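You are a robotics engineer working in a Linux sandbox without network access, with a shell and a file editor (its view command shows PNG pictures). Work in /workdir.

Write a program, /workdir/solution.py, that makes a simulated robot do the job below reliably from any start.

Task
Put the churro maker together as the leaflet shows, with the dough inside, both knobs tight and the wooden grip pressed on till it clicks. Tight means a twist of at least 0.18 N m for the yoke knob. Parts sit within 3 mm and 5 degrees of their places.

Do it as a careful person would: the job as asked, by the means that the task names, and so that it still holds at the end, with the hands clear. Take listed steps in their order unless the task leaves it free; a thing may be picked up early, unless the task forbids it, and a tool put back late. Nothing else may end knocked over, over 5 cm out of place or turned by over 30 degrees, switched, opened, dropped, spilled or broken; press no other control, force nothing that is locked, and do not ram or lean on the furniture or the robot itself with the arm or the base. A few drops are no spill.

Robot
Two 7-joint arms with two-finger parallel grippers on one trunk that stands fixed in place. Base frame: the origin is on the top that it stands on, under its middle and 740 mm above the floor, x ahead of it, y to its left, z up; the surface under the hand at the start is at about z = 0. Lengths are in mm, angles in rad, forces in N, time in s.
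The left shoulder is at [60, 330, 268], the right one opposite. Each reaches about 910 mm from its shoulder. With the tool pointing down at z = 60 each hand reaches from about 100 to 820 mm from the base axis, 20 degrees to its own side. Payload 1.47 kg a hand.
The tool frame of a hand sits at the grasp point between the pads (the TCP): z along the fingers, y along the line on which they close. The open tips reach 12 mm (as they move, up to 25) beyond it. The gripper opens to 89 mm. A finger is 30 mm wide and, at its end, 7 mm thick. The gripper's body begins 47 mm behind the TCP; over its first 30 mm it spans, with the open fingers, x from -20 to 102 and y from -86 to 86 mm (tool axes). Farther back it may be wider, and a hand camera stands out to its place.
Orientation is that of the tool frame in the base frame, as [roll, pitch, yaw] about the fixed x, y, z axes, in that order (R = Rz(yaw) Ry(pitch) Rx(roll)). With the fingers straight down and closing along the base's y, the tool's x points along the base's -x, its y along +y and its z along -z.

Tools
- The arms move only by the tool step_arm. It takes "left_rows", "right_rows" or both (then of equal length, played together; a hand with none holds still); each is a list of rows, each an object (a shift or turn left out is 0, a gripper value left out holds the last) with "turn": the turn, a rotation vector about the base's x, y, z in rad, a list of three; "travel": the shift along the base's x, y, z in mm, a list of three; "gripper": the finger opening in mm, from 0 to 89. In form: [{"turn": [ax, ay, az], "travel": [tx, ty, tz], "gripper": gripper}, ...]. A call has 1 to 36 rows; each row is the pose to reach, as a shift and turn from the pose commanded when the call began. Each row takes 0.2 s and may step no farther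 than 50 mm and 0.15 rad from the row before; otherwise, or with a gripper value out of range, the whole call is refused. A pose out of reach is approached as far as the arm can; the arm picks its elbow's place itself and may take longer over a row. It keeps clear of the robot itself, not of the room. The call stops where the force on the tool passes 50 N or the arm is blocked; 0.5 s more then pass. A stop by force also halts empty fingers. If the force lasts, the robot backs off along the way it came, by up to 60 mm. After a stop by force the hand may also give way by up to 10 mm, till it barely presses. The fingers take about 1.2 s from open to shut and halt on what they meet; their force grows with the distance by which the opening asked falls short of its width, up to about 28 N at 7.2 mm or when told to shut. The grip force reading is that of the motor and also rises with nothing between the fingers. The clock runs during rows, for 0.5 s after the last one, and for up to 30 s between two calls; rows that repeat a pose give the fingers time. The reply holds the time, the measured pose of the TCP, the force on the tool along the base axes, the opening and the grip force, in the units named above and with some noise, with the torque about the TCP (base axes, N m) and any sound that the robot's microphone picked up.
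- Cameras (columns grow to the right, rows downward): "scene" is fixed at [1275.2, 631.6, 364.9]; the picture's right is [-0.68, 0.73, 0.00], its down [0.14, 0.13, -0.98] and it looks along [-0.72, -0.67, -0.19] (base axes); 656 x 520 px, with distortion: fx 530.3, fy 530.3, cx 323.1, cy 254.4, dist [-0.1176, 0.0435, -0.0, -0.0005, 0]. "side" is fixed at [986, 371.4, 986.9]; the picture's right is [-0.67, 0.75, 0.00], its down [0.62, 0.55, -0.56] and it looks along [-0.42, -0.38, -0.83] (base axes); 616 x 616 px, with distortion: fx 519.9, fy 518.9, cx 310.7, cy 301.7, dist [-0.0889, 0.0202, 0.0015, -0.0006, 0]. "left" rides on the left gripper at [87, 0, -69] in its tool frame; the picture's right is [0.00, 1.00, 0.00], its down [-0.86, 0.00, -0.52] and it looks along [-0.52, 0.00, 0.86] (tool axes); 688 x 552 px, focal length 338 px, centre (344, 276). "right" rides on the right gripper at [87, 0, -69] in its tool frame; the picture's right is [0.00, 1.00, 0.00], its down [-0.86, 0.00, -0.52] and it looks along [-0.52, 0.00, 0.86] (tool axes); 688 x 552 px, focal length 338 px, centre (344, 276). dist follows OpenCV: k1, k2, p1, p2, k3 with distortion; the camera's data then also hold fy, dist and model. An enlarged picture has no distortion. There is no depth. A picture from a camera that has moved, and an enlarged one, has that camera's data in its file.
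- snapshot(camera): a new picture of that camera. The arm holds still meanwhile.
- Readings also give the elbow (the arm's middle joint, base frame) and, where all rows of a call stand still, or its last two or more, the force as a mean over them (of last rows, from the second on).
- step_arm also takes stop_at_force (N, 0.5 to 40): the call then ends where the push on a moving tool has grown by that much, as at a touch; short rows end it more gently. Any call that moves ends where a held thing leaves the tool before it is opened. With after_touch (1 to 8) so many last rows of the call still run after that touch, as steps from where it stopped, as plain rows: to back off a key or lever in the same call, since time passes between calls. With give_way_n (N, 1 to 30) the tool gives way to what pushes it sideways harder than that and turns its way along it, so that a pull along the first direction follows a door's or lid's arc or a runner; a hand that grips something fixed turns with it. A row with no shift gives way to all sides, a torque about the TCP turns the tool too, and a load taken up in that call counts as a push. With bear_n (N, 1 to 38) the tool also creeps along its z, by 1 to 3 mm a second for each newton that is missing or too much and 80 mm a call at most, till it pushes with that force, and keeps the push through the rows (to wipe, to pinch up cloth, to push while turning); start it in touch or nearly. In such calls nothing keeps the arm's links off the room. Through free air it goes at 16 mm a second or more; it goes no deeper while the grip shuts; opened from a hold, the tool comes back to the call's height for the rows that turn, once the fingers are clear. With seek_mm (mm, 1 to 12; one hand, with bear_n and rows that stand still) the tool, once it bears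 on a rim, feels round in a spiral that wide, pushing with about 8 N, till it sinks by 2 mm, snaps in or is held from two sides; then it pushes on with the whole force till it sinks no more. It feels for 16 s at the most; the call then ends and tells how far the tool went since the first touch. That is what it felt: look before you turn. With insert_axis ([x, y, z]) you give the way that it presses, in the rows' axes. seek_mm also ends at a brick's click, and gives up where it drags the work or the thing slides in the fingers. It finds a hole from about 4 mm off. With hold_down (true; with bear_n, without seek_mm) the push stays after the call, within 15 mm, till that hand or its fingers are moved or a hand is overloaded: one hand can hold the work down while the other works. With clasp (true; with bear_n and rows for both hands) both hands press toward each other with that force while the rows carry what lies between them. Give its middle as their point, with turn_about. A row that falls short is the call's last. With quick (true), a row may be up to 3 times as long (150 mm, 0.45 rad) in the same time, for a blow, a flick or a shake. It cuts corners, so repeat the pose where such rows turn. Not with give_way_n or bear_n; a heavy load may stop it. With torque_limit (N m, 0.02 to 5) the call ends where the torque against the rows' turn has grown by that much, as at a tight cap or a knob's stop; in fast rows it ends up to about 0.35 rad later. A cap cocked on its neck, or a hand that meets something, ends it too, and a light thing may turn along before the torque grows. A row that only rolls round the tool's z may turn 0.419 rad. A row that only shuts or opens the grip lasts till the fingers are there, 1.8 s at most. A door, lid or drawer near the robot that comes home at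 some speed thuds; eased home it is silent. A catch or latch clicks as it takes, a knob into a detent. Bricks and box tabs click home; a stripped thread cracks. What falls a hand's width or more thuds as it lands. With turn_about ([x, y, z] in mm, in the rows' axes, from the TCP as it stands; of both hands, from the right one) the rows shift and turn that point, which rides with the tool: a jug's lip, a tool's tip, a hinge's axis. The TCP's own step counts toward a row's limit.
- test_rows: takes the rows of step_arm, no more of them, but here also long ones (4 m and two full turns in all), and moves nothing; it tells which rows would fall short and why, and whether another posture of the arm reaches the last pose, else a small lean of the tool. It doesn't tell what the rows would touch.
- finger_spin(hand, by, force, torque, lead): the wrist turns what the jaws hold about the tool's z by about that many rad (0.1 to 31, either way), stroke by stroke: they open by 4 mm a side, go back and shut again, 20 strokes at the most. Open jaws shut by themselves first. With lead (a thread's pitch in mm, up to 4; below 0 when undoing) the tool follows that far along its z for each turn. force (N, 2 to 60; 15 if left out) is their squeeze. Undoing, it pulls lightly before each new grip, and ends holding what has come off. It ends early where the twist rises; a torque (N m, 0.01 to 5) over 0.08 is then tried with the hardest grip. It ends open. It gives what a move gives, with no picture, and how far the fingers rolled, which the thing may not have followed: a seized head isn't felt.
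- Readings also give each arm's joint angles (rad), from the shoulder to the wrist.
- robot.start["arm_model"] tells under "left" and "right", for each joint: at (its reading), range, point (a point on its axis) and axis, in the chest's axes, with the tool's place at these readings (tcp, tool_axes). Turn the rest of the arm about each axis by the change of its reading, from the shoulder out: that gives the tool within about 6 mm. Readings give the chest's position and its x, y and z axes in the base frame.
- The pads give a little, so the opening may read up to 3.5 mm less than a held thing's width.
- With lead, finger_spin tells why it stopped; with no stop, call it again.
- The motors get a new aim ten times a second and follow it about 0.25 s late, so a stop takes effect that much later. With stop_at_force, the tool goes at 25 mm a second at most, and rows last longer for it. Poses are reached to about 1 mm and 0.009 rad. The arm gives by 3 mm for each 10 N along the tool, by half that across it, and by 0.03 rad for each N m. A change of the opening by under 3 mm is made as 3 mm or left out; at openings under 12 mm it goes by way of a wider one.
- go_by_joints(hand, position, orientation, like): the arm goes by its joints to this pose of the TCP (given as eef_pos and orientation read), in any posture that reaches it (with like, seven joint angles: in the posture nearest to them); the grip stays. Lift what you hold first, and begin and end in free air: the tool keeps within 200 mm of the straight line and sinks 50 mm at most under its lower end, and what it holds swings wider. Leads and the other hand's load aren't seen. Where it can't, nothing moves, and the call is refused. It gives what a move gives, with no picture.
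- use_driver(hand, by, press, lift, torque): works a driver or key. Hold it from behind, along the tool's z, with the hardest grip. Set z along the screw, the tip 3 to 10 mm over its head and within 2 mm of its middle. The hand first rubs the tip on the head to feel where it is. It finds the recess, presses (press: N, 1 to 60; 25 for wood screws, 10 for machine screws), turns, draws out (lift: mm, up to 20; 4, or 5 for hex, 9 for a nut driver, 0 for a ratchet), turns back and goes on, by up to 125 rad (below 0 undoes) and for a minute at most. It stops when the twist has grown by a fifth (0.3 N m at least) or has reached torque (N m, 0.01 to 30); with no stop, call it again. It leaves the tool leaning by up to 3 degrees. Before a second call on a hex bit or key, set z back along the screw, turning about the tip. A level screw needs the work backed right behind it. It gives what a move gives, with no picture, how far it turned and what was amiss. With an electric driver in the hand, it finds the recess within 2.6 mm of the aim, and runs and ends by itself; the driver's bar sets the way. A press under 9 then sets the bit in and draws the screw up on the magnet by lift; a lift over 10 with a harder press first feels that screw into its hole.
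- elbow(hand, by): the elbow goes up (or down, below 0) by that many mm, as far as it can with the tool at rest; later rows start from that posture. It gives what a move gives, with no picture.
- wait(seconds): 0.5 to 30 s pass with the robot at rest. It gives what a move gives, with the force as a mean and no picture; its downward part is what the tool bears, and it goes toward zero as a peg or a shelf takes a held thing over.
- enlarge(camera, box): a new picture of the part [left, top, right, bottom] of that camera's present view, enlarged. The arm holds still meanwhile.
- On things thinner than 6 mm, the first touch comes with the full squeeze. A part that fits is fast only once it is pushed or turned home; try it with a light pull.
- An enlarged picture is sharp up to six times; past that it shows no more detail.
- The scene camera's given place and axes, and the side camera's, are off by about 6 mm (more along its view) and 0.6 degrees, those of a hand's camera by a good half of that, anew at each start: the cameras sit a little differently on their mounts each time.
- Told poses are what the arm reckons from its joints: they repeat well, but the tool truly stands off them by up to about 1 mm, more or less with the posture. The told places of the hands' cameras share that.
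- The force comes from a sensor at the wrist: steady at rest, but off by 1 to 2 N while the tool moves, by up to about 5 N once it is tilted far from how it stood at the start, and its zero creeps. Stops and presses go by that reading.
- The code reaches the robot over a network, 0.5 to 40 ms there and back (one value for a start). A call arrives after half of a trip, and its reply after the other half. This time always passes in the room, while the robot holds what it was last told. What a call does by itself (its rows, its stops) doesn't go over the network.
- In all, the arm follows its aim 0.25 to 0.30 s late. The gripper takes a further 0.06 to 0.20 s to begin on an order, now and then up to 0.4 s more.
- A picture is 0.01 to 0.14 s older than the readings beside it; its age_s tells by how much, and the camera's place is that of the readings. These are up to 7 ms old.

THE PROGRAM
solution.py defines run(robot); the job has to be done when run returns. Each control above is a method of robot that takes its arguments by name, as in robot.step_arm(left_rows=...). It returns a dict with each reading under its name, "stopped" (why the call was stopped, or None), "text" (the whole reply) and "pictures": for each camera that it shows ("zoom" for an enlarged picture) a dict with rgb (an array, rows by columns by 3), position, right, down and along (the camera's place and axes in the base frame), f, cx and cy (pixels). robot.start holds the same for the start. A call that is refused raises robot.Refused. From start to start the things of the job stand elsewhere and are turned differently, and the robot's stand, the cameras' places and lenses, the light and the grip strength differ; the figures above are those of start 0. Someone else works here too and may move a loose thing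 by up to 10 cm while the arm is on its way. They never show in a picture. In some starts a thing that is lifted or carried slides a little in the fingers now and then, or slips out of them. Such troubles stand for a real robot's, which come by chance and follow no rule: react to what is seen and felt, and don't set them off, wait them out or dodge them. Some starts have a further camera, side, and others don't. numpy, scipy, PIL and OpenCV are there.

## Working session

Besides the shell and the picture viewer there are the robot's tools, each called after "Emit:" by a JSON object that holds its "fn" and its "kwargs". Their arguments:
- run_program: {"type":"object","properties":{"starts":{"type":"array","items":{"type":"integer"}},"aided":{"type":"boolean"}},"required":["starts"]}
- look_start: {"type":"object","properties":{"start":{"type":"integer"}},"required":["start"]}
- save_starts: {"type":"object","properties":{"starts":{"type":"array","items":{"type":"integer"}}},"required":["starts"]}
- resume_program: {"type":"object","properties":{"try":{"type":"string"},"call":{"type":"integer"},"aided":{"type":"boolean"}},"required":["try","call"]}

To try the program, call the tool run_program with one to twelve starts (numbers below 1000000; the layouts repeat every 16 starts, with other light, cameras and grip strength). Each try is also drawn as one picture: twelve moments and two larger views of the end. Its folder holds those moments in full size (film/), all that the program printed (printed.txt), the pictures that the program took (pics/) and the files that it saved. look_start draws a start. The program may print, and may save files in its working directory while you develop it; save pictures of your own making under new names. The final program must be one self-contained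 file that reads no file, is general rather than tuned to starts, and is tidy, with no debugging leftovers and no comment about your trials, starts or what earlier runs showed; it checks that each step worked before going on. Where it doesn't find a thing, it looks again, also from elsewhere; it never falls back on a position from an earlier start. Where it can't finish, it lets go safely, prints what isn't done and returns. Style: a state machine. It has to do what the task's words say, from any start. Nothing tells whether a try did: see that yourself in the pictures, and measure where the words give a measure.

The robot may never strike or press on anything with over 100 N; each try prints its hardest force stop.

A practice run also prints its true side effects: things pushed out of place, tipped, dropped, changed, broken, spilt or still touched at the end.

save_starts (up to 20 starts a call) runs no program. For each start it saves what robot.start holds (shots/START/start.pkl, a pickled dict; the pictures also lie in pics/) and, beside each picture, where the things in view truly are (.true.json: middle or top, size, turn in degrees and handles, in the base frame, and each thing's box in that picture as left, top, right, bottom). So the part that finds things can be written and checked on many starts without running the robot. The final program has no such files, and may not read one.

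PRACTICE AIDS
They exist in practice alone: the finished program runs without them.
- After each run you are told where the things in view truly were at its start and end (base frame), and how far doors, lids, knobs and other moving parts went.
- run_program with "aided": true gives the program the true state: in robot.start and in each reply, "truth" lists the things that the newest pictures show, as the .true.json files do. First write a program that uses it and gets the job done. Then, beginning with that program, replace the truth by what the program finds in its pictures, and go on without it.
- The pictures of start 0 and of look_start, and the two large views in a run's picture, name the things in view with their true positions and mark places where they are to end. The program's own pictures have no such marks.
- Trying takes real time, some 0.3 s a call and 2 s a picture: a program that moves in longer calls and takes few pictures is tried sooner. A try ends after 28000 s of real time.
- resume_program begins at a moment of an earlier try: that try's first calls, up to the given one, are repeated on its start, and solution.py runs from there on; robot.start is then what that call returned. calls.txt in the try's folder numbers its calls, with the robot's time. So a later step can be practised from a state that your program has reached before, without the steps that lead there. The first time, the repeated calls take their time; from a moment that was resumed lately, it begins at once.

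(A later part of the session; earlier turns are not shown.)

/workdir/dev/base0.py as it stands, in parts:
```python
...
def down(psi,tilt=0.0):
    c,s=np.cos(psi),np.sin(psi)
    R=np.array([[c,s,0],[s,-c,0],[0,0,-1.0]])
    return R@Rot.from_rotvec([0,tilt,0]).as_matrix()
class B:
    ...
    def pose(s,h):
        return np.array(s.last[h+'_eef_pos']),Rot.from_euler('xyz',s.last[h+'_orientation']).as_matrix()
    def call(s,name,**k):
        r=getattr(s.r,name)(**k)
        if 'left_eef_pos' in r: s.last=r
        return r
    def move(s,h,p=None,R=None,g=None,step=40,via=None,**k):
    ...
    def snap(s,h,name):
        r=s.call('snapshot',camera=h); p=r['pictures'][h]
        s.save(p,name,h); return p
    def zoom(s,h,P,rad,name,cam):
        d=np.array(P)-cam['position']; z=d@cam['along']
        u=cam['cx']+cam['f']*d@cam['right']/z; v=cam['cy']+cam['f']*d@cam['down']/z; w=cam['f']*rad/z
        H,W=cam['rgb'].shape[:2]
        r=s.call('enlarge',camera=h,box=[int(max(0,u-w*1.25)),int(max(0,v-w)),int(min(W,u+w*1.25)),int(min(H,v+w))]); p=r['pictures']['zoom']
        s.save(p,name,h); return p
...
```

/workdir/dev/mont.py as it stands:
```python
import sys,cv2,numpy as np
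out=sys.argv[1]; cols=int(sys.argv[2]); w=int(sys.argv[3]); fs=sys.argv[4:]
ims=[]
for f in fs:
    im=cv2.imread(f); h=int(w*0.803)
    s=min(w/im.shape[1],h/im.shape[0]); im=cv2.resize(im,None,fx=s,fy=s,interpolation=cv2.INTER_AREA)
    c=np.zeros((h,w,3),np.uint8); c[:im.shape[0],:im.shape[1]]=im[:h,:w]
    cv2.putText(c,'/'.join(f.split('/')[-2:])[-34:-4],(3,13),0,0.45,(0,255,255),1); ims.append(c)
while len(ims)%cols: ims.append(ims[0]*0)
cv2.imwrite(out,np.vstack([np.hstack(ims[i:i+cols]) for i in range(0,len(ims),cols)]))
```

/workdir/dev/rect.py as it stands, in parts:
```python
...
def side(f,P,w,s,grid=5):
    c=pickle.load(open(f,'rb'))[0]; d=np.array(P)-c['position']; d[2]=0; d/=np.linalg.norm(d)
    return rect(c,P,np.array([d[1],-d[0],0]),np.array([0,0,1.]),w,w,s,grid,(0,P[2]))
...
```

Emit:
{"fn": "run_program", "kwargs": {"starts": [0]}}

```text
start 0: the program ran to its end; ended at 23 s after 22 calls; force stops 0; side effects: none; picture: runs/005_start0/film.png
truly, at the start (base frame, mm): star nozzle middle [643.0, -154.0, 34.0], turned 99.0 degrees; dough barrel middle [864.0, -12.0, 55.0], turned 70.0 degrees; roll of dough middle [634.0, 111.0, 41.0], turned 166.0 degrees; plunger middle [307.0, -160.0, 57.0], turned 77.0 degrees; yoke bar middle [310.0, 50.0, 30.0], turned -180.0 degrees; yoke knob middle [161.0, -135.0, 23.0], turned -35.0 degrees; yoke knob middle [263.0, -11.0, 23.0], turned -102.0 degrees; plunger grip middle [132.0, 9.0, 29.0], turned 175.0 degrees; churro maker frame middle [510.0, -55.0, 98.0], turned -180.0 degrees; churro work board middle [510.0, -25.0, 19.0], turned -180.0 degrees; leaflet middle [771.0, -320.0, 133.0], turned -178.0 degrees
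truly, at the end (base frame, mm): star nozzle middle [643.0, -154.0, 34.0], turned 99.0 degrees; dough barrel middle [864.0, -12.0, 55.0], turned 70.0 degrees; roll of dough middle [634.0, 111.0, 41.0], turned 166.0 degrees; plunger middle [307.0, -160.0, 57.0], turned 77.0 degrees; yoke bar middle [310.0, 50.0, 30.0], turned -180.0 degrees; yoke knob middle [161.0, -135.0, 23.0], turned -35.0 degrees; yoke knob middle [263.0, -11.0, 23.0], turned -102.0 degrees; plunger grip middle [132.0, 9.0, 29.0], turned 175.0 degrees; churro work board middle [510.0, -25.0, 19.0], turned -180.0 degrees; churro maker frame middle [510.0, -55.0, 98.0], turned -180.0 degrees
88.9 0.0 7.5
58.1 0.0 9.3
30.0 0.0 11.1
10.1 0.0 12.7
10.1 0.1 16.8
58.1 0.1 18.8
58.1 0.1 22.9
```

```bash
cd /workdir; cat > dev/t.py <<'E'
from rect import *
import glob
a=sorted(glob.glob('runs/*'))[-1]+'/'
ims=[side(a+n+'.pkl',[640,330,270],110,2.18,10) for n in ['f89','f58','f30','f10','s10','s58','b58']]+[side(a+'trunk.pkl',[0,0,130],160,1.5,20)]
cv2.imwrite('m.png',np.vstack([np.hstack([i[:479,:479] for i in ims[:4]]),np.hstack([i[:479,:479] for i in ims[4:]])]))
E
python3 dev/t.py
```

```text
(no output)
```

View /workdir/m.png

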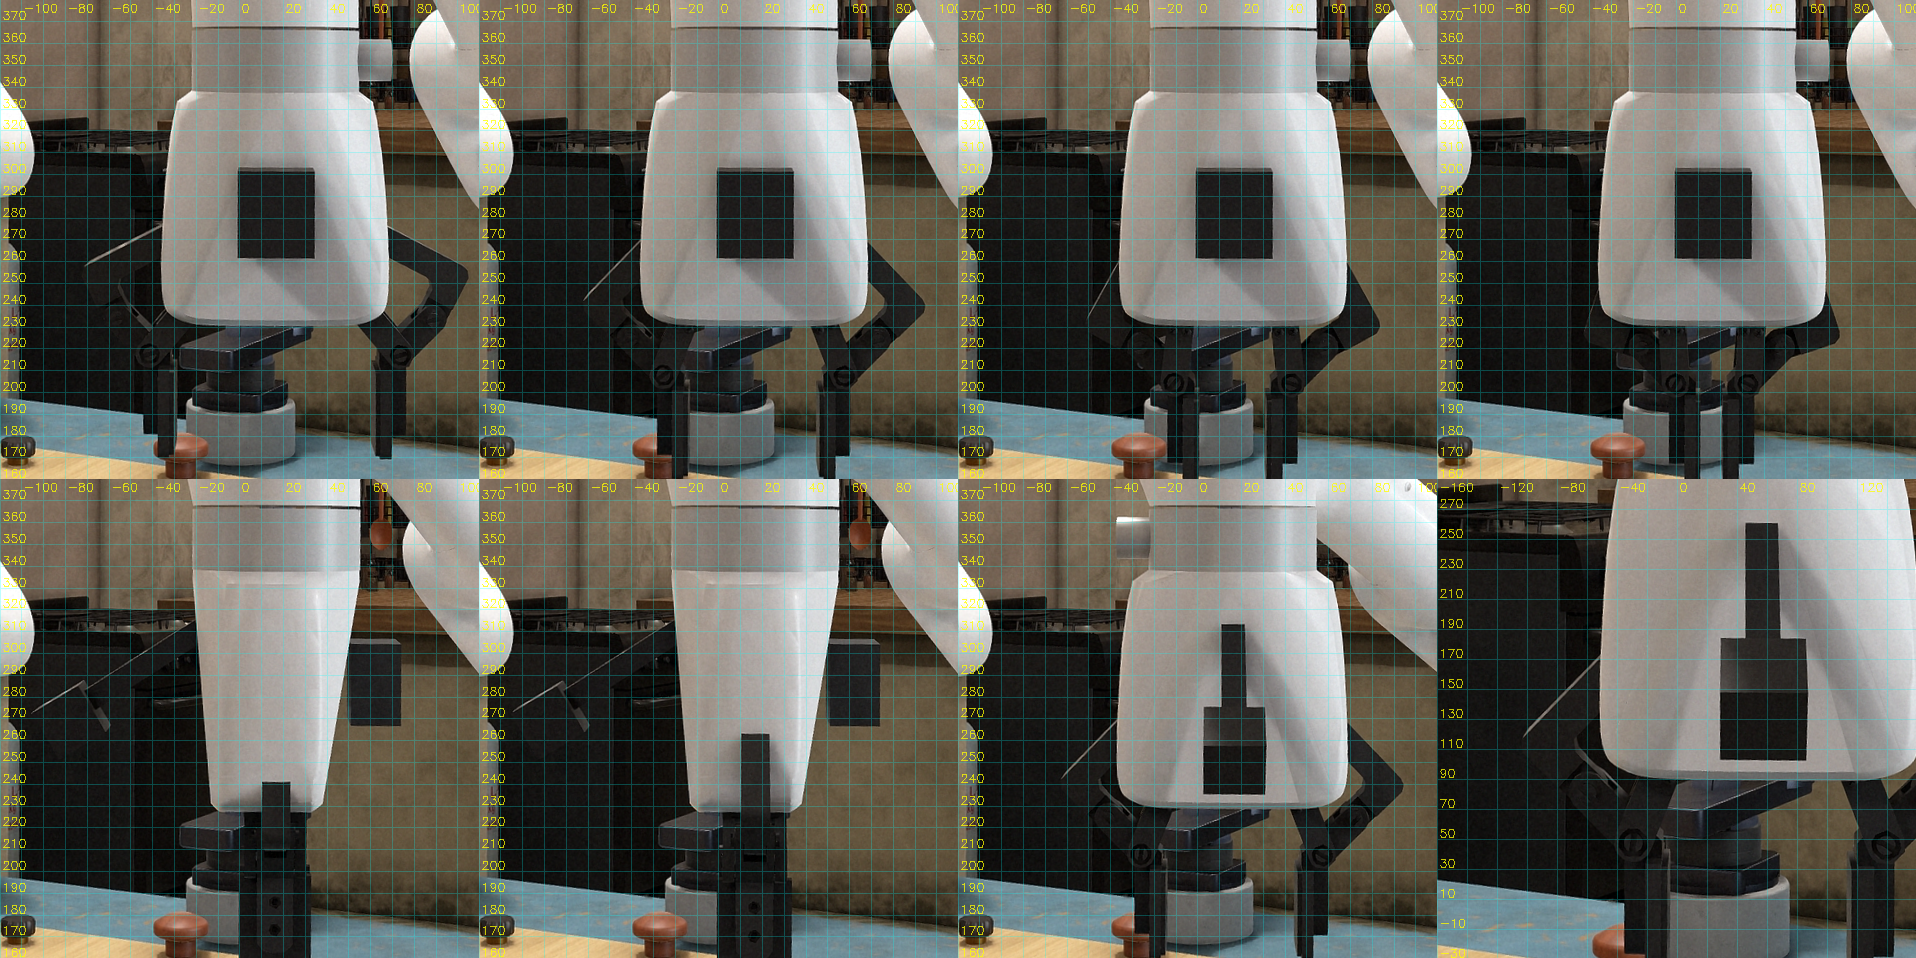

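```bash
cd /workdir; cat >> dev/base0.py <<'E'
    def show(s,h,tag):
        r=s.last; L=[l for l in r['text'].split('\n') if not l.startswith(('left_','right_','chest','time')) and 'joints allow' not in l]
        print(tag,'t',r['time'],'p',r[h+'_eef_pos'],'o',r[h+'_orientation'],'F',r[h+'_ft_force'],'T',r[h+'_torque'],'w',r[h+'_width'],r[h+'_finger_force'],L)
    def exact(s,h,p,R=None,n=2,v=False):
        R=s.pose(h)[1] if R is None else R
        for i in range(n+1):
            s.move(h,p,R)
            e=s.pose(h)[0]-p; a=Rot.from_matrix(s.pose(h)[1]@R.T).magnitude()
            if v: print('   err',e.round(1),round(a,4))
            if np.abs(e).max()<0.25 and a<0.003: break
    def grip(s,h,g,n=1):
        return s.call('step_arm',**{h+'_rows':[dict(gripper=g)]*n})
    def truth(s,h,*names):
        r=s.call('snapshot',camera='side')
        for t in r['truth']:
            if t['name'] in names: print('    TRUTH',t['name'],t['centre'],'yaw',t['yaw'],'tilt',t['tilt'],{k:v for k,v in t.items() if k not in('name','centre','yaw','tilt','size','box','foot_top_z')})
E
cat dev/base0.py > solution.py; cat >> solution.py <<'E'
def run(robot):
    b=B(robot); h='right'
    T={}
    for t in robot.start['truth']: T.setdefault(t['name'],[]).append(np.array(t['centre']))
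    F=T['churro maker frame'][0][:2]
    b.move('left',[250,380,350],down(np.radians(200)))
    b.move(h,[400,-200,300],down(np.radians(90)))
    def over(P,z,psi):
        p,_=b.pose(h); b.move(h,[p[0],p[1],300]); b.move(h,[P[0],P[1],300],down(np.radians(psi))); b.exact(h,[P[0],P[1],z],down(np.radians(psi)),v=True)
    def do(name,P,z,psi,w,Q,zq,psiq,wg=0,f=5):
        b.grip(h,min(89,w+16))
        over(P,z+30,psi); b.exact(h,[P[0],P[1],z]); b.show(h,name+' at')
        b.grip(h,wg); b.show(h,'closed')
        over(Q,zq+35,psiq); b.show(h,'over'); b.snap(h,name.replace(' ','_')+'_held')
        b.move(h,[Q[0],Q[1],zq-4],step=3,stop_at_force=f); b.show(h,'down')
        b.truth(h,name)
    def rel(name,w):
        b.grip(h,w+12); b.show(h,'open')
        p,_=b.pose(h); b.move(h,[p[0],p[1],290]); b.truth(h,name); b.snap(h,name.replace(' ','_')+'_done')
    do('star nozzle',T['star nozzle'][0],56-14+22,60,58,F,90-14+22,28); rel('star nozzle',58)
    do('dough barrel',T['dough barrel'][0],97-25+23,60,50,F,158-25+23,20); rel('dough barrel',50)
    do('roll of dough',T['roll of dough'][0],70-15+24,30,39,F,160+24+4,20,wg=38); rel('roll of dough',39)
    do('plunger',T['plunger'][0],102-25+25,0,10,F,221,0); rel('plunger',10)
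    Y=T['yoke bar'][0]
    do('yoke bar',Y,25+24.5,0,30,F,159+24.5+10,0)
    b.move(h,[F[0],F[1],180],step=3,stop_at_force=5); b.show(h,'down'); rel('yoke bar',30)
E
```

```text
(no output)
```

Emit:
{"fn": "run_program", "kwargs": {"starts": [12], "aided": true}}

```text
start 12: the program ran to its end; ended at 123 s after 110 calls; force stops 0; side effects: none; picture: runs/006_start12/film.png
truly, at the start (base frame, mm): star nozzle middle [681.0, -134.0, 34.0], turned -103.0 degrees; dough barrel middle [640.0, 8.0, 55.0], turned 110.0 degrees; roll of dough middle [595.0, 99.0, 41.0], turned 74.0 degrees; plunger middle [397.0, -188.0, 57.0], turned -44.0 degrees; yoke bar middle [260.0, 50.0, 30.0], turned -180.0 degrees; yoke knob middle [74.0, -97.0, 23.0], turned -15.0 degrees; yoke knob middle [330.0, 4.0, 23.0], turned 87.0 degrees; plunger grip middle [258.0, -42.0, 29.0], turned 131.0 degrees; churro maker frame middle [460.0, -55.0, 98.0], turned -180.0 degrees; churro work board middle [460.0, -25.0, 19.0], turned -180.0 degrees; leaflet middle [669.0, -328.0, 133.0], turned 178.0 degrees
truly, at the end (base frame, mm): star nozzle middle [461.0, -55.0, 68.0], turned -137.0 degrees; dough barrel middle [635.0, 12.0, 55.0], turned 103.0 degrees; roll of dough middle [567.0, 56.0, 32.0], turned 142.0 degrees; plunger middle [428.0, 52.0, 26.0], turned 75.0 degrees; yoke bar middle [460.0, -55.0, 163.0], turned -180.0 degrees; yoke knob middle [74.0, -97.0, 23.0], turned -15.0 degrees; yoke knob middle [330.0, 4.0, 23.0], turned 87.0 degrees; plunger grip middle [258.0, -42.0, 29.0], turned 131.0 degrees; churro maker frame middle [460.0, -55.0, 98.0], turned -180.0 degrees; churro work board middle [460.0, -25.0, 19.0], turned -180.0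 degrees; leaflet middle [669.0, -328.0, 133.0], turned 178.0 degrees
, 0.1] T [-0.06, 0.03, 0.01] w 38.5 0.6 []
   err [0.5 1.  0. ] 0.0036
   err [ 0.2 -0.8 -0.1] 0.0051
   err [-0.3  0.4 -0.1] 0.003
over t 72.4 p [459.7, -54.6, 222.9] o [3.142, 0.0, 0.352] F [0.0, 0.5, 0.3] T [-0.07, 0.01, 0.01] w 38.0 0.1 []
down t 75.5 p [460.2, -54.3, 184.3] o [3.142, 0.002, 0.352] F [0.3, 0.3, 0.3] T [-0.06, 0.06, 0.01] w 38.0 0.0 []
    TRUTH roll of dough [567.0, 56.0, 32.0] yaw 142.0 tilt 90 {}
open t 76.7 p [460.2, -54.4, 184.1] o [3.142, -0.002, 0.352] F [0.1, 0.4, 0.2] T [-0.05, 0.02, 0.0] w 51.2 0.0 []
    TRUTH roll of dough [567.0, 56.0, 32.0] yaw 142.0 tilt 90 {}
   err [ 1.2 -0.1  1.1] 0.0066
   err [-0.2  0.2 -0.8] 0.0127
   err [-0.2  0.   0.2] 0.0056
plunger at t 85.2 p [397.1, -187.8, 102.1] o [-3.14, -0.004, -0.002] F [-0.3, 0.4, 0.0] T [-0.05, -0.05, 0.0] w 26.0 0.1 []
closed t 86.6 p [396.6, -187.9, 102.5] o [-3.14, -0.004, -0.002] F [0.1, 0.5, 0.2] T [-0.05, 0.02, 0.0] w 9.5 27.3 []
   err [-0.4  0.2 -1. ] 0.0051
   err [ 0.6  0.6 -0.1] 0.0086
   err [-0.3  0.3  0.5] 0.0057
over t 93.5 p [459.7, -54.7, 256.5] o [-3.138, -0.002, -0.004] F [0.2, 0.4, -0.6] T [-0.05, 0.02, 0.0] w 9.5 27.7 []
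down t 96.9 p [460.3, -55.8, 216.6] o [-3.138, -0.002, -0.004] F [0.3, 0.3, -0.3] T [-0.05, 0.05, 0.01] w 9.5 28.1 []
    TRUTH plunger [461.0, -56.0, 171.0] yaw -44.0 tilt 0 {}
open t 98.1 p [460.1, -55.0, 216.6] o [3.136, -0.005, -0.004] F [0.1, 0.4, 0.2] T [-0.06, 0.02, 0.0] w 21.5 0.1 []
    TRUTH plunger [428.0, 52.0, 26.0] yaw 75.0 tilt 102 {}
   err [ 0.2 -0.1 -0.7] 0.0062
   err [ 0.  -0.1  0.3] 0.0056
   err [0.  0.1 0.7] 0.0036
yoke bar at t 108.5 p [259.1, 50.8, 48.8] o [3.136, -0.004, 0.002] F [0.1, 0.5, 0.3] T [-0.09, 0.02, 0.0] w 45.5 0.0 []
closed t 109.7 p [259.6, 50.5, 48.8] o [-3.14, -0.002, 0.002] F [0.4, -0.3, 0.1] T [-0.05, 0.0, -0.02] w 30.0 28.0 []
   err [0.4 0.3 0.5] 0.0056
   err [-0.4  0.4 -0.6] 0.005
   err [-0.1 -0.7 -0.2] 0.004
over t 116.0 p [459.9, -55.7, 228.3] o [-3.141, 0.0, 0.004] F [0.2, 0.0, -1.1] T [-0.01, 0.04, 0.01] w 30.0 28.5 []
down t 119.2 p [459.9, -54.7, 189.1] o [3.142, 0.0, 0.005] F [0.2, 0.1, -1.1] T [-0.03, 0.04, 0.01] w 30.0 28.2 []
    TRUTH yoke bar [460.0, -55.0, 171.0] yaw -180.0 tilt 0 {}
down t 120.5 p [459.9, -54.6, 182.3] o [-3.142, 0.0, 0.003] F [-0.6, 0.1, 1.8] T [-0.06, -0.1, -0.01] w 30.0 27.8 []
open t 121.7 p [460.0, -54.8, 180.9] o [3.138, 0.007, 0.004] F [0.2, 0.0, 0.3] T [0.0, 0.02, 0.01] w 42.5 0.0 []
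    TRUTH yoke bar [460.0, -55.0, 163.0] yaw -180.0 tilt 0 {}
```

```bash
cd /workdir; head -48 runs/006_start12/printed.txt
```

```text
   err [ 0.1 -0.4 -0.9] 0.0034
   err [ 0.  -0.4 -0.4] 0.0089
   err [-0.4  0.3  0.7] 0.0027
star nozzle at t 15.9 p [679.7, -133.7, 63.8] o [-3.14, 0.0, 1.046] F [0.0, 0.5, 0.3] T [-0.07, 0.01, -0.01] w 74.0 0.1 []
closed t 17.8 p [679.7, -133.8, 64.0] o [-3.14, 0.0, 1.046] F [0.0, 0.2, 0.5] T [-0.02, 0.02, -0.01] w 56.5 27.6 []
   err [ 0.6 -0.2  0.1] 0.0057
   err [0.  0.1 0.2] 0.0043
   err [-0.3  0.4 -1. ] 0.0096
over t 24.6 p [459.7, -54.6, 132.0] o [-3.138, 0.002, 0.48] F [0.0, 0.3, -1.3] T [-0.05, 0.0, 0.0] w 56.5 27.4 []
down t 28.1 p [460.0, -54.8, 97.9] o [-3.136, 0.0, 0.481] F [0.1, 0.3, 0.8] T [-0.02, 0.07, 0.01] w 56.5 27.0 ["stopped in row 13 (right hand): the force on the tool changed by as much as was asked; the commanded pose now lies on the row's line, as far along as the tool got"]
    TRUTH star nozzle [461.0, -55.0, 68.0] yaw -136.0 tilt 0 {}
open t 29.2 p [460.0, -54.8, 97.9] o [-3.136, 0.0, 0.481] F [0.2, 0.5, 0.2] T [-0.07, 0.03, 0.0] w 70.0 0.0 []
    TRUTH star nozzle [461.0, -55.0, 68.0] yaw -137.0 tilt 0 {}
   err [0.2 0.1 1.1] 0.0052
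   err [-0.3 -0.5  0. ] 0.0078
   err [ 0.  -0.3 -0.1] 0.0077
dough barrel at t 40.2 p [640.6, 8.3, 94.6] o [3.141, -0.007, 1.044] F [0.2, 0.5, 0.2] T [-0.08, 0.02, 0.0] w 65.5 0.1 []
closed t 42.1 p [640.5, 8.7, 95.0] o [3.141, -0.007, 1.044] F [0.4, 0.9, 0.2] T [-0.1, 0.02, 0.01] w 49.2 27.3 []
   err [ 1.2 -0.2  0.3] 0.004
   err [-0.1  0.   0.2] 0.0016
over t 47.3 p [459.9, -55.0, 191.2] o [-3.14, 0.0, 0.349] F [0.4, 0.1, 0.0] T [-0.02, 0.07, -0.01] w 0.0 20.4 []
down t 50.7 p [459.5, -55.2, 151.9] o [-3.14, -0.007, 0.349] F [0.1, 0.3, 0.3] T [-0.05, 0.02, 0.0] w 0.0 20.2 []
    TRUTH dough barrel [635.0, 12.0, 55.0] yaw 103.0 tilt 0 {}
open t 52.5 p [459.5, -55.3, 151.9] o [-3.14, -0.007, 0.349] F [0.0, 0.3, 0.2] T [-0.05, 0.02, 0.0] w 62.0 0.0 []
    TRUTH dough barrel [635.0, 12.0, 55.0] yaw 103.0 tilt 0 {}
   err [-1.1 -0.1  0.1] 0.0046
   err [ 0.7 -0.5  0.1] 0.0034
   err [0.2 0.4 0.5] 0.0096
roll of dough at t 64.8 p [595.3, 99.3, 78.8] o [3.141, -0.005, 0.517] F [0.2, 0.4, 0.1] T [-0.07, 0.03, 0.0] w 55.2 0.1 []
closed t 66.0 p [595.3, 99.3, 78.8] o [3.141, -0.005, 0.517] F [0.1, 0.5, 0.1] T [-0.06, 0.03, 0.01] w 38.5 0.6 []
   err [0.5 1.  0. ] 0.0036
   err [ 0.2 -0.8 -0.1] 0.0051
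   err [-0.3  0.4 -0.1] 0.003
over t 72.4 p [459.7, -54.6, 222.9] o [3.142, 0.0, 0.352] F [0.0, 0.5, 0.3] T [-0.07, 0.01, 0.01] w 38.0 0.1 []
down t 75.5 p [460.2, -54.3, 184.3] o [3.142, 0.002, 0.352] F [0.3, 0.3, 0.3] T [-0.06, 0.06, 0.01] w 38.0 0.0 []
    TRUTH roll of dough [567.0, 56.0, 32.0] yaw 142.0 tilt 90 {}
open t 76.7 p [460.2, -54.4, 184.1] o [3.142, -0.002, 0.352] F [0.1, 0.4, 0.2] T [-0.05, 0.02, 0.0] w 51.2 0.0 []
    TRUTH roll of dough [567.0, 56.0, 32.0] yaw 142.0 tilt 90 {}
   err [ 1.2 -0.1  1.1] 0.0066
   err [-0.2  0.2 -0.8] 0.0127
   err [-0.2  0.   0.2] 0.0056
plunger at t 85.2 p [397.1, -187.8, 102.1] o [-3.14, -0.004, -0.002] F [-0.3, 0.4, 0.0] T [-0.05, -0.05, 0.0] w 26.0 0.1 []
closed t 86.6 p [396.6, -187.9, 102.5] o [-3.14, -0.004, -0.002] F [0.1, 0.5, 0.2] T [-0.05, 0.02, 0.0] w 9.5 27.3 []
   err [-0.4  0.2 -1. ] 0.0051
   err [ 0.6  0.6 -0.1] 0.0086
   err [-0.3  0.3  0.5] 0.0057
over t 93.5 p [459.7, -54.7, 256.5] o [-3.138, -0.002, -0.004] F [0.2, 0.4, -0.6] T [-0.05, 0.02, 0.0] w 9.5 27.7 []
down t 96.9 p [460.3, -55.8, 216.6] o [-3.138, -0.002, -0.004] F [0.3, 0.3, -0.3] T [-0.05, 0.05, 0.01] w 9.5 28.1 []
```

View /workdir/runs/006_start12/film.png

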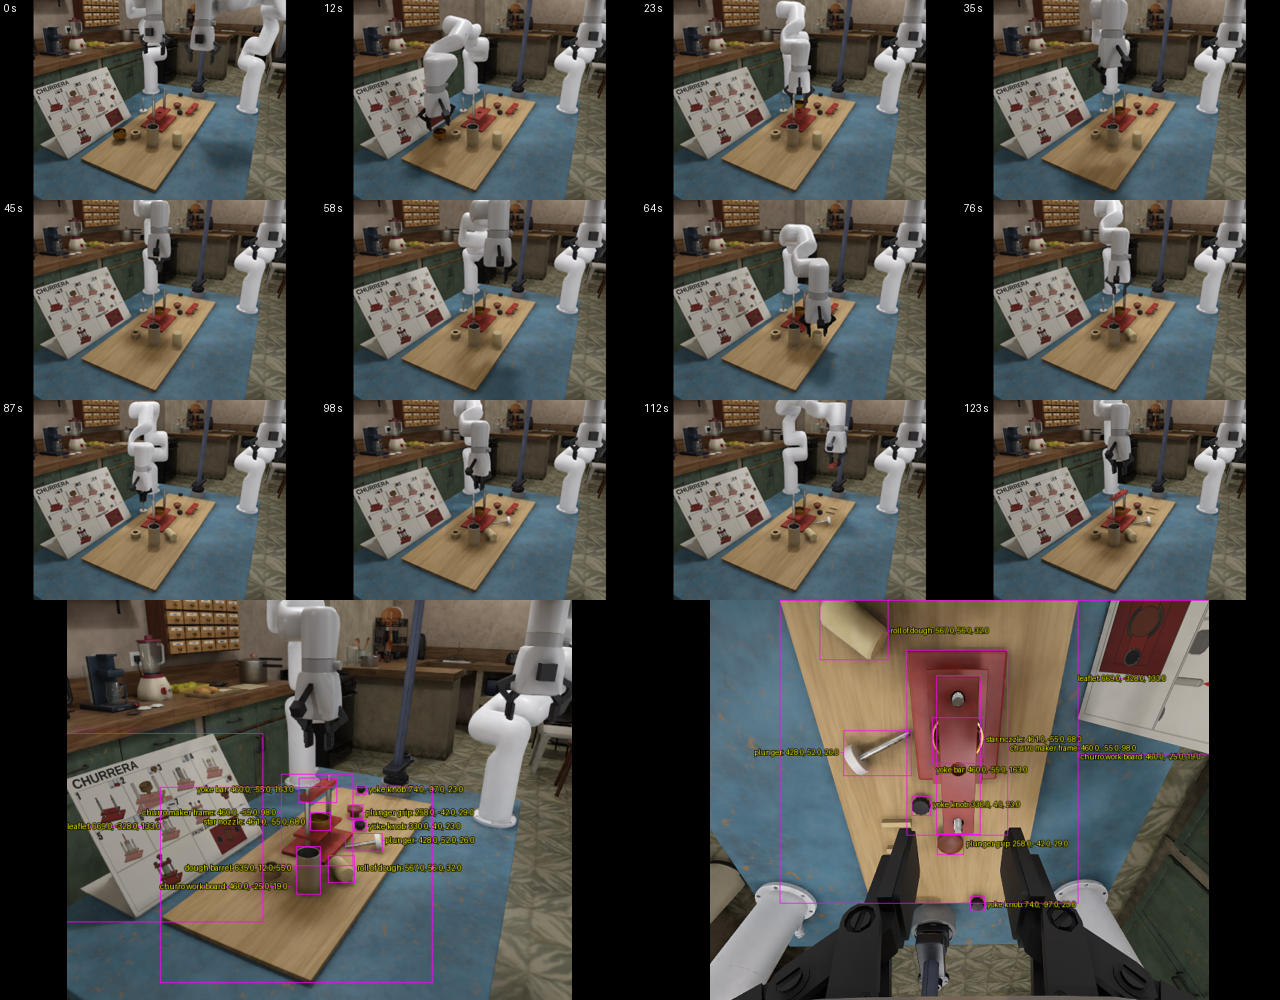

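```bash
cd /workdir; cat dev/base0.py > solution.py; cat >> solution.py <<'E'
def run(robot):
    b=B(robot); h='right'
    T={}
    for t in robot.start['truth']: T.setdefault(t['name'],[]).append(np.array(t['centre']))
    b.move('left',[250,380,350],down(np.radians(200)))
    b.move(h,[400,-200,300],down(np.radians(90)))
    def over(P,z,psi):
        p,_=b.pose(h); b.move(h,[p[0],p[1],260]); b.move(h,[P[0],P[1],260],down(np.radians(psi))); b.move(h,[P[0],P[1],z],down(np.radians(psi)))
    over([460,-55],250,20)
    for i in range(6): b.call('step_arm',right_rows=[dict(travel=[0,0,0])]); b.show(h,'zero')
    for i in range(3): b.call('wait',seconds=0.5); b.show(h,'wait')
    for i in range(3): b.call('step_arm',right_rows=[dict(travel=[0,0,0])]*4); b.show(h,'zero4')
    for i in range(6): b.call('step_arm',right_rows=[dict(travel=[0.2,0,0])]); b.show(h,'x.2')
    for i in range(6): b.call('step_arm',right_rows=[dict(travel=[0,0,-2])]); b.show(h,'z-2')
    for i in range(6): b.call('step_arm',right_rows=[dict(travel=[0,0,-2])],stop_at_force=5); b.show(h,'z-2s')
    for i in range(4): b.call('step_arm',right_rows=[dict(travel=[0,0,20*(-1)**i])]); b.show(h,'z20')
    b.grip(h,66)
    P=T['dough barrel'][0]; over(P,95,60); b.grip(h,0); b.show(h,'closed')
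    for i in range(6): b.call('step_arm',right_rows=[dict(travel=[0,0,10])]); b.show(h,'lift')
    b.truth(h,'dough barrel')
    b.move(h,b.pose(h)[0]-[0,0,62],step=5,stop_at_force=4); b.show(h,'down'); b.grip(h,66)
    P=T['roll of dough'][0]; over(P,79,30)
    for g in [42,39,36,45,37,45,35]:
        b.grip(h,g); b.show(h,'g%d'%g); b.call('wait',seconds=0.5); b.show(h,'   wait')
    for i in range(3): b.call('step_arm',right_rows=[dict(travel=[0,0,10])]); b.show(h,'lift')
    b.truth(h,'roll of dough'); b.snap(h,'dough')
    b.move(h,b.pose(h)[0]-[0,0,32],step=5,stop_at_force=3); b.show(h,'down'); b.grip(h,66)
    b.move(h,b.pose(h)[0]+[0,0,50]); c=b.snap(h,'dough2'); b.zoom(h,P,45,'dough3',c)
E
```

```text
(no output)
```

Emit:
{"fn": "run_program", "kwargs": {"starts": [12], "aided": true}}

```text
start 12: the program ran to its end; ended at 80 s after 80 calls; force stops 0; side effects: none; picture: runs/007_start12/film.png
truly, at the start (base frame, mm): star nozzle middle [681.0, -134.0, 34.0], turned -103.0 degrees; dough barrel middle [640.0, 8.0, 55.0], turned 110.0 degrees; roll of dough middle [595.0, 99.0, 41.0], turned 74.0 degrees; plunger middle [397.0, -188.0, 57.0], turned -44.0 degrees; yoke bar middle [260.0, 50.0, 30.0], turned -180.0 degrees; yoke knob middle [74.0, -97.0, 23.0], turned -15.0 degrees; yoke knob middle [330.0, 4.0, 23.0], turned 87.0 degrees; plunger grip middle [258.0, -42.0, 29.0], turned 131.0 degrees; churro maker frame middle [460.0, -55.0, 98.0], turned -180.0 degrees; churro work board middle [460.0, -25.0, 19.0], turned -180.0 degrees; leaflet middle [669.0, -328.0, 133.0], turned 178.0 degrees
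truly, at the end (base frame, mm): star nozzle middle [681.0, -134.0, 34.0], turned -103.0 degrees; dough barrel middle [640.0, 8.0, 55.0], turned 110.0 degrees; roll of dough middle [596.0, 98.0, 41.0], turned 74.0 degrees; plunger middle [397.0, -188.0, 57.0], turned -44.0 degrees; yoke bar middle [260.0, 50.0, 30.0], turned -180.0 degrees; yoke knob middle [74.0, -97.0, 23.0], turned -15.0 degrees; yoke knob middle [330.0, 4.0, 23.0], turned 87.0 degrees; plunger grip middle [258.0, -42.0, 29.0], turned 131.0 degrees; churro work board middle [460.0, -25.0, 19.0], turned -180.0 degrees; churro maker frame middle [460.0, -55.0, 98.0], turned -180.0 degrees; leaflet middle [669.0, -328.0, 133.0], turned 178.0 degrees
, 0.001, 1.044] F [-0.1, 0.6, -2.5] T [-0.11, 0.0, 0.01] w 49.2 27.5 []
    TRUTH dough barrel [640.0, 8.0, 114.0] yaw 110.0 tilt 0 {}
down t 52.5 p [639.8, 8.8, 94.3] o [-3.142, 0.0, 1.044] F [-0.3, 0.0, 1.8] T [0.0, 0.14, 0.02] w 49.2 27.2 []
g42 t 59.6 p [595.0, 98.6, 79.2] o [-3.135, 0.002, 0.52] F [0.1, 0.4, -0.1] T [-0.06, 0.02, 0.0] w 42.0 0.1 []
   wait t 60.6 p [595.0, 98.6, 79.1] o [-3.135, 0.002, 0.52] F [0.2, 0.5, 0.0] T [-0.08, 0.03, 0.0] w 42.0 0.0 []
g39 t 62.0 p [594.9, 98.6, 79.1] o [-3.135, 0.002, 0.52] F [-0.1, 0.7, 0.1] T [-0.05, 0.02, 0.0] w 38.8 0.5 []
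   wait t 63.0 p [595.0, 98.6, 79.1] o [-3.135, 0.002, 0.52] F [0.0, 0.8, 0.2] T [-0.07, 0.02, 0.0] w 38.8 0.1 []
g36 t 63.9 p [595.2, 98.6, 79.5] o [-3.135, 0.002, 0.52] F [0.3, 0.5, 0.9] T [-0.03, 0.0, 0.0] w 36.0 2.6 []
   wait t 64.9 p [595.2, 98.6, 79.5] o [-3.135, 0.002, 0.52] F [0.6, 0.7, 1.2] T [-0.07, -0.01, 0.0] w 36.0 1.8 []
g45 t 65.9 p [595.1, 98.5, 79.1] o [-3.134, 0.002, 0.529] F [0.0, 0.6, 0.1] T [-0.1, -0.01, 0.0] w 44.8 0.0 []
   wait t 66.9 p [595.0, 98.4, 79.1] o [-3.134, 0.002, 0.529] F [0.0, 0.5, 0.3] T [-0.08, 0.01, 0.0] w 44.8 0.2 []
g37 t 67.8 p [595.0, 98.4, 79.2] o [-3.132, 0.002, 0.529] F [0.0, 0.4, 0.7] T [-0.06, 0.0, 0.0] w 37.2 0.9 []
   wait t 68.8 p [595.0, 98.4, 79.2] o [-3.132, 0.002, 0.529] F [0.2, 0.4, 0.6] T [-0.06, 0.01, 0.0] w 37.2 1.3 []
g45 t 70.0 p [595.0, 98.5, 79.1] o [3.142, 0.002, 0.529] F [0.0, 0.4, -0.2] T [-0.07, 0.02, 0.0] w 45.2 0.1 []
   wait t 71.0 p [595.0, 98.5, 79.2] o [3.142, 0.002, 0.529] F [0.0, 0.5, -0.2] T [-0.07, 0.01, 0.0] w 45.2 0.0 []
g35 t 72.1 p [595.1, 98.6, 79.7] o [3.142, 0.002, 0.529] F [0.0, 0.1, 0.4] T [-0.05, 0.07, 0.01] w 34.5 12.7 []
   wait t 73.1 p [595.7, 98.6, 79.5] o [3.142, 0.003, 0.529] F [0.1, 0.3, 0.3] T [-0.06, 0.06, -0.01] w 36.8 5.1 []
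lift t 74.0 p [595.0, 98.6, 89.4] o [3.142, 0.003, 0.529] F [0.3, 0.1, -0.4] T [-0.02, 0.06, 0.0] w 35.5 2.2 []
lift t 74.7 p [595.5, 98.6, 99.1] o [3.142, 0.003, 0.529] F [0.2, 0.0, -0.9] T [-0.01, 0.03, 0.0] w 35.5 2.4 []
lift t 75.7 p [595.1, 98.5, 108.7] o [3.142, 0.003, 0.529] F [-0.1, 0.2, -0.5] T [-0.02, 0.0, 0.01] w 35.5 2.7 []
    TRUTH roll of dough [596.0, 98.0, 70.0] yaw 74.0 tilt 0 {}
down t 77.9 p [595.6, 98.7, 79.0] o [3.142, 0.003, 0.529] F [-0.3, 0.0, 0.9] T [-0.04, 0.02, 0.0] w 35.5 2.4 ["stopped in row 7 (right hand): the force on the tool changed by as much as was asked; the commanded pose now lies on the row's line, as far along as the tool got"]
```

```bash
cd /workdir; head -52 runs/007_start12/printed.txt | cut -c1-200
```

```text
zero t 10.2 p [459.4, -54.8, 250.3] o [3.14, 0.002, 0.345] F [0.2, 0.4, 0.4] T [-0.07, 0.03, 0.0] w 88.8 0.1 []
zero t 11.0 p [459.4, -54.8, 250.3] o [3.14, 0.002, 0.345] F [0.3, 0.5, 0.6] T [-0.08, 0.05, 0.0] w 88.8 0.0 []
zero t 11.7 p [459.4, -54.8, 250.3] o [3.14, 0.002, 0.345] F [0.4, 0.4, 0.6] T [-0.07, 0.06, 0.0] w 88.8 0.0 []
zero t 12.5 p [459.4, -54.8, 250.3] o [3.14, 0.002, 0.345] F [0.2, 0.4, 0.6] T [-0.06, 0.03, 0.0] w 88.8 0.1 []
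zero t 13.2 p [459.4, -54.8, 250.3] o [3.14, 0.002, 0.345] F [0.3, 0.4, 0.5] T [-0.07, 0.04, 0.0] w 88.8 0.0 []
zero t 14.0 p [459.4, -54.8, 250.3] o [3.14, 0.002, 0.345] F [0.2, 0.5, 0.5] T [-0.08, 0.03, 0.0] w 88.8 0.1 []
wait t 15.0 p [459.4, -54.8, 250.3] o [3.14, 0.002, 0.345] F [0.3, 0.4, 0.6] T [-0.06, 0.05, 0.0] w 88.8 0.1 []
wait t 16.0 p [459.4, -54.8, 250.3] o [3.14, 0.002, 0.345] F [0.3, 0.5, 0.4] T [-0.08, 0.05, 0.0] w 88.8 0.1 []
wait t 17.0 p [459.4, -54.8, 250.3] o [3.14, 0.002, 0.345] F [0.4, 0.5, 0.5] T [-0.07, 0.06, 0.0] w 88.8 0.0 []
zero4 t 18.4 p [459.4, -54.8, 250.3] o [3.14, 0.002, 0.345] F [0.3, 0.3, 0.6] T [-0.04, 0.05, 0.0] w 88.8 0.1 []
zero4 t 19.7 p [459.4, -54.8, 250.3] o [3.14, 0.002, 0.345] F [0.3, 0.5, 0.5] T [-0.07, 0.04, 0.01] w 88.8 0.1 []
zero4 t 21.1 p [459.4, -54.8, 250.3] o [3.14, 0.002, 0.345] F [0.1, 0.3, 0.4] T [-0.06, 0.01, 0.0] w 88.8 0.2 []
x.2 t 21.8 p [460.7, -54.6, 250.1] o [3.14, 0.002, 0.345] F [0.2, 0.3, 0.3] T [-0.05, 0.04, 0.0] w 88.8 0.0 []
x.2 t 22.6 p [460.6, -54.6, 249.9] o [3.14, 0.002, 0.345] F [0.2, 0.3, 0.3] T [-0.04, 0.04, 0.0] w 88.8 0.0 []
x.2 t 23.3 p [460.6, -54.6, 250.0] o [3.14, 0.002, 0.345] F [0.3, 0.3, 0.3] T [-0.05, 0.06, 0.0] w 88.8 0.1 []
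x.2 t 24.1 p [460.6, -54.6, 250.0] o [3.14, 0.002, 0.345] F [0.3, 0.3, 0.6] T [-0.05, 0.06, 0.0] w 88.8 0.1 []
x.2 t 24.8 p [460.7, -54.8, 250.0] o [3.14, 0.002, 0.347] F [0.4, 0.5, 0.5] T [-0.08, 0.07, 0.0] w 88.8 0.0 []
x.2 t 25.6 p [460.9, -55.5, 250.1] o [3.14, 0.002, 0.345] F [0.1, 0.2, 0.5] T [-0.04, 0.05, -0.01] w 88.8 0.0 []
z-2 t 26.3 p [461.9, -55.0, 247.8] o [3.14, 0.002, 0.345] F [0.3, 0.3, 0.1] T [-0.04, 0.05, 0.0] w 88.8 0.0 []
z-2 t 27.1 p [461.7, -55.2, 245.7] o [3.14, 0.002, 0.345] F [0.1, 0.3, 0.2] T [-0.05, 0.02, 0.0] w 88.8 0.1 []
z-2 t 27.9 p [461.9, -54.9, 243.6] o [3.14, 0.002, 0.345] F [0.0, 0.4, 0.2] T [-0.07, 0.01, 0.0] w 88.8 0.2 []
z-2 t 28.6 p [461.1, -55.5, 241.5] o [3.14, 0.002, 0.345] F [0.1, 0.4, 0.3] T [-0.05, 0.02, 0.0] w 88.8 0.1 []
z-2 t 29.4 p [461.0, -55.4, 239.6] o [3.14, 0.002, 0.345] F [-0.1, 0.6, 0.0] T [-0.09, 0.0, 0.0] w 88.8 0.1 []
z-2 t 30.1 p [461.3, -55.4, 237.5] o [3.14, 0.002, 0.345] F [-0.3, 0.4, 0.1] T [-0.07, -0.04, -0.01] w 88.8 0.1 []
z-2s t 30.9 p [461.4, -55.5, 235.9] o [3.14, 0.002, 0.345] F [0.1, 0.2, 0.1] T [-0.03, 0.01, -0.01] w 88.8 0.0 []
z-2s t 31.6 p [461.2, -55.4, 233.7] o [3.14, 0.002, 0.345] F [0.2, 0.2, 0.3] T [-0.03, 0.03, -0.01] w 88.8 0.0 []
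z-2s t 32.4 p [461.0, -55.5, 231.4] o [3.14, 0.002, 0.345] F [0.0, 0.0, 0.3] T [0.01, 0.02, -0.01] w 88.8 0.2 []
z-2s t 33.1 p [461.1, -55.6, 229.2] o [3.14, 0.002, 0.345] F [0.2, 0.3, 0.1] T [-0.04, 0.03, 0.01] w 88.8 0.1 []
z-2s t 33.9 p [461.3, -55.7, 228.2] o [3.14, 0.002, 0.345] F [0.3, 0.1, 0.2] T [-0.02, 0.05, 0.01] w 88.8 0.1 []
z-2s t 34.6 p [461.1, -55.4, 226.1] o [3.14, 0.002, 0.345] F [0.2, 0.4, 0.4] T [-0.06, 0.03, 0.0] w 88.8 0.0 []
z20 t 35.4 p [460.6, -55.0, 245.8] o [3.14, 0.002, 0.347] F [-0.2, 0.4, 0.4] T [-0.06, -0.01, -0.01] w 88.8 0.0 []
z20 t 36.1 p [461.1, -55.4, 226.4] o [3.14, 0.002, 0.345] F [0.0, 0.0, 0.0] T [-0.01, 0.0, -0.01] w 88.8 0.1 []
z20 t 36.9 p [461.2, -55.2, 245.9] o [3.14, 0.002, 0.345] F [0.2, 0.4, 0.1] T [-0.05, 0.03, 0.0] w 88.8 0.1 []
z20 t 37.6 p [461.4, -54.9, 225.7] o [3.14, 0.002, 0.345] F [-0.2, 0.2, 0.1] T [-0.03, -0.02, 0.0] w 88.8 0.2 []
closed t 44.8 p [639.5, 8.1, 94.4] o [-3.142, 0.0, 1.044] F [0.4, 0.3, 0.4] T [-0.07, 0.0, 0.0] w 49.2 27.7 []
lift t 45.5 p [639.3, 8.4, 103.6] o [-3.142, 0.001, 1.044] F [0.0, 0.5, -2.7] T [-0.07, 0.01, 0.0] w 49.2 28.1 []
lift t 46.3 p [639.6, 8.7, 114.0] o [-3.142, 0.001, 1.044] F [0.2, 0.2, -2.5] T [-0.03, 0.05, -0.01] w 49.2 27.5 []
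lift t 47.0 p [639.4, 8.4, 124.3] o [-3.142, 0.001, 1.044] F [0.2, 0.4, -2.6] T [-0.05, 0.05, 0.0] w 49.2 27.6 []
lift t 47.8 p [639.6, 8.7, 135.2] o [-3.142, 0.001, 1.044] F [0.2, 0.1, -2.3] T [-0.01, 0.03, 0.01] w 49.2 27.5 []
lift t 48.5 p [639.2, 8.4, 144.2] o [-3.142, 0.001, 1.044] F [-0.1, 0.3, -3.0] T [-0.05, 0.01, 0.0] w 49.2 27.5 []
lift t 49.3 p [639.9, 8.7, 153.7] o [-3.142, 0.001, 1.044] F [-0.1, 0.6, -2.5] T [-0.11, 0.0, 0.01] w 49.2 27.5 []
    TRUTH dough barrel [640.0, 8.0, 114.0] yaw 110.0 tilt 0 {}
down t 52.5 p [639.8, 8.8, 94.3] o [-3.142, 0.0, 1.044] F [-0.3, 0.0, 1.8] T [0.0, 0.14, 0.02] w 49.2 27.2 []
g42 t 59.6 p [595.0, 98.6, 79.2] o [-3.135, 0.002, 0.52] F [0.1, 0.4, -0.1] T [-0.06, 0.02, 0.0] w 42.0 0.1 []
   wait t 60.6 p [595.0, 98.6, 79.1] o [-3.135, 0.002, 0.52] F [0.2, 0.5, 0.0] T [-0.08, 0.03, 0.0] w 42.0 0.0 []
g39 t 62.0 p [594.9, 98.6, 79.1] o [-3.135, 0.002, 0.52] F [-0.1, 0.7, 0.1] T [-0.05, 0.02, 0.0] w 38.8 0.5 []
   wait t 63.0 p [595.0, 98.6, 79.1] o [-3.135, 0.002, 0.52] F [0.0, 0.8, 0.2] T [-0.07, 0.02, 0.0] w 38.8 0.1 []
g36 t 63.9 p [595.2, 98.6, 79.5] o [-3.135, 0.002, 0.52] F [0.3, 0.5, 0.9] T [-0.03, 0.0, 0.0] w 36.0 2.6 []
   wait t 64.9 p [595.2, 98.6, 79.5] o [-3.135, 0.002, 0.52] F [0.6, 0.7, 1.2] T [-0.07, -0.01, 0.0] w 36.0 1.8 []
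g45 t 65.9 p [595.1, 98.5, 79.1] o [-3.134, 0.002, 0.529] F [0.0, 0.6, 0.1] T [-0.1, -0.01, 0.0] w 44.8 0.0 []
   wait t 66.9 p [595.0, 98.4, 79.1] o [-3.134, 0.002, 0.529] F [0.0, 0.5, 0.3] T [-0.08, 0.01, 0.0] w 44.8 0.2 []
g37 t 67.8 p [595.0, 98.4, 79.2] o [-3.132, 0.002, 0.529] F [0.0, 0.4, 0.7] T [-0.06, 0.0, 0.0] w 37.2 0.9 []
```

```bash
cd /workdir; python3 dev/mont.py m.png 3 500 runs/007_start12/dough.png runs/007_start12/dough3.png runs/006_start12/star_nozzle_held.png runs/006_start12/plunger_held.png runs/006_start12/yoke_bar_held.png runs/006_start12/star_nozzle_done.png
cat dev/base0.py > solution.py; cat >> solution.py <<'E'
def run(robot):
    b=B(robot); h='right'
    T={}
    for t in robot.start['truth']: T.setdefault(t['name'],[]).append(np.array(t['centre']))
    F=T['churro maker frame'][0][:2]
    b.move('left',[250,380,350],down(np.radians(200)))
    b.move(h,[400,-200,300],down(np.radians(90)))
    def over(P,z,psi):
        p,_=b.pose(h); b.move(h,[p[0],p[1],300]); b.move(h,[P[0],P[1],300],down(np.radians(psi))); b.exact(h,[P[0],P[1],z],down(np.radians(psi)),n=1)
    def do(name,P,z,psi,w,Q,zq,psiq,wg=0,f=5):
        b.grip(h,min(89,w+12))
        over(P,z,psi)
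        if wg: b.grip(h,wg+3)
        b.grip(h,wg); b.show(h,name+' closed')
        b.move(h,b.pose(h)[0]+[0,0,60],step=20); b.show(h,'lifted')
        over(Q,zq+35,psiq); b.show(h,'over'); b.snap(h,name.replace(' ','_')+'_held')
        b.move(h,[Q[0],Q[1],zq-4],step=3,stop_at_force=f); b.show(h,'down')
        b.truth(h,name)
    def rel(name,w):
        b.grip(h,w+12); b.show(h,'open')
        p,_=b.pose(h); b.move(h,[p[0],p[1],290]); b.truth(h,name); b.snap(h,name.replace(' ','_')+'_done')
    do('star nozzle',T['star nozzle'][0],56-14+22,60,58,F,90-14+22,28); rel('star nozzle',58)
    do('dough barrel',T['dough barrel'][0],97-35+23,60,50,F,158-35+23,20); rel('dough barrel',50)
    do('roll of dough',T['roll of dough'][0],70-18+24,30,39,F,160+24+4,20,wg=35.5); rel('roll of dough',39)
    do('plunger',T['plunger'][0],102-25+25,0,10,F,221,0); rel('plunger',10)
    Y=T['yoke bar'][0]
    do('yoke bar',Y,25+24.5,0,30,F,159+24.5+20,0)
    b.move(h,[F[0],F[1],178],step=3,stop_at_force=5); b.show(h,'down'); rel('yoke bar',30)
E
```

```text
(no output)
```

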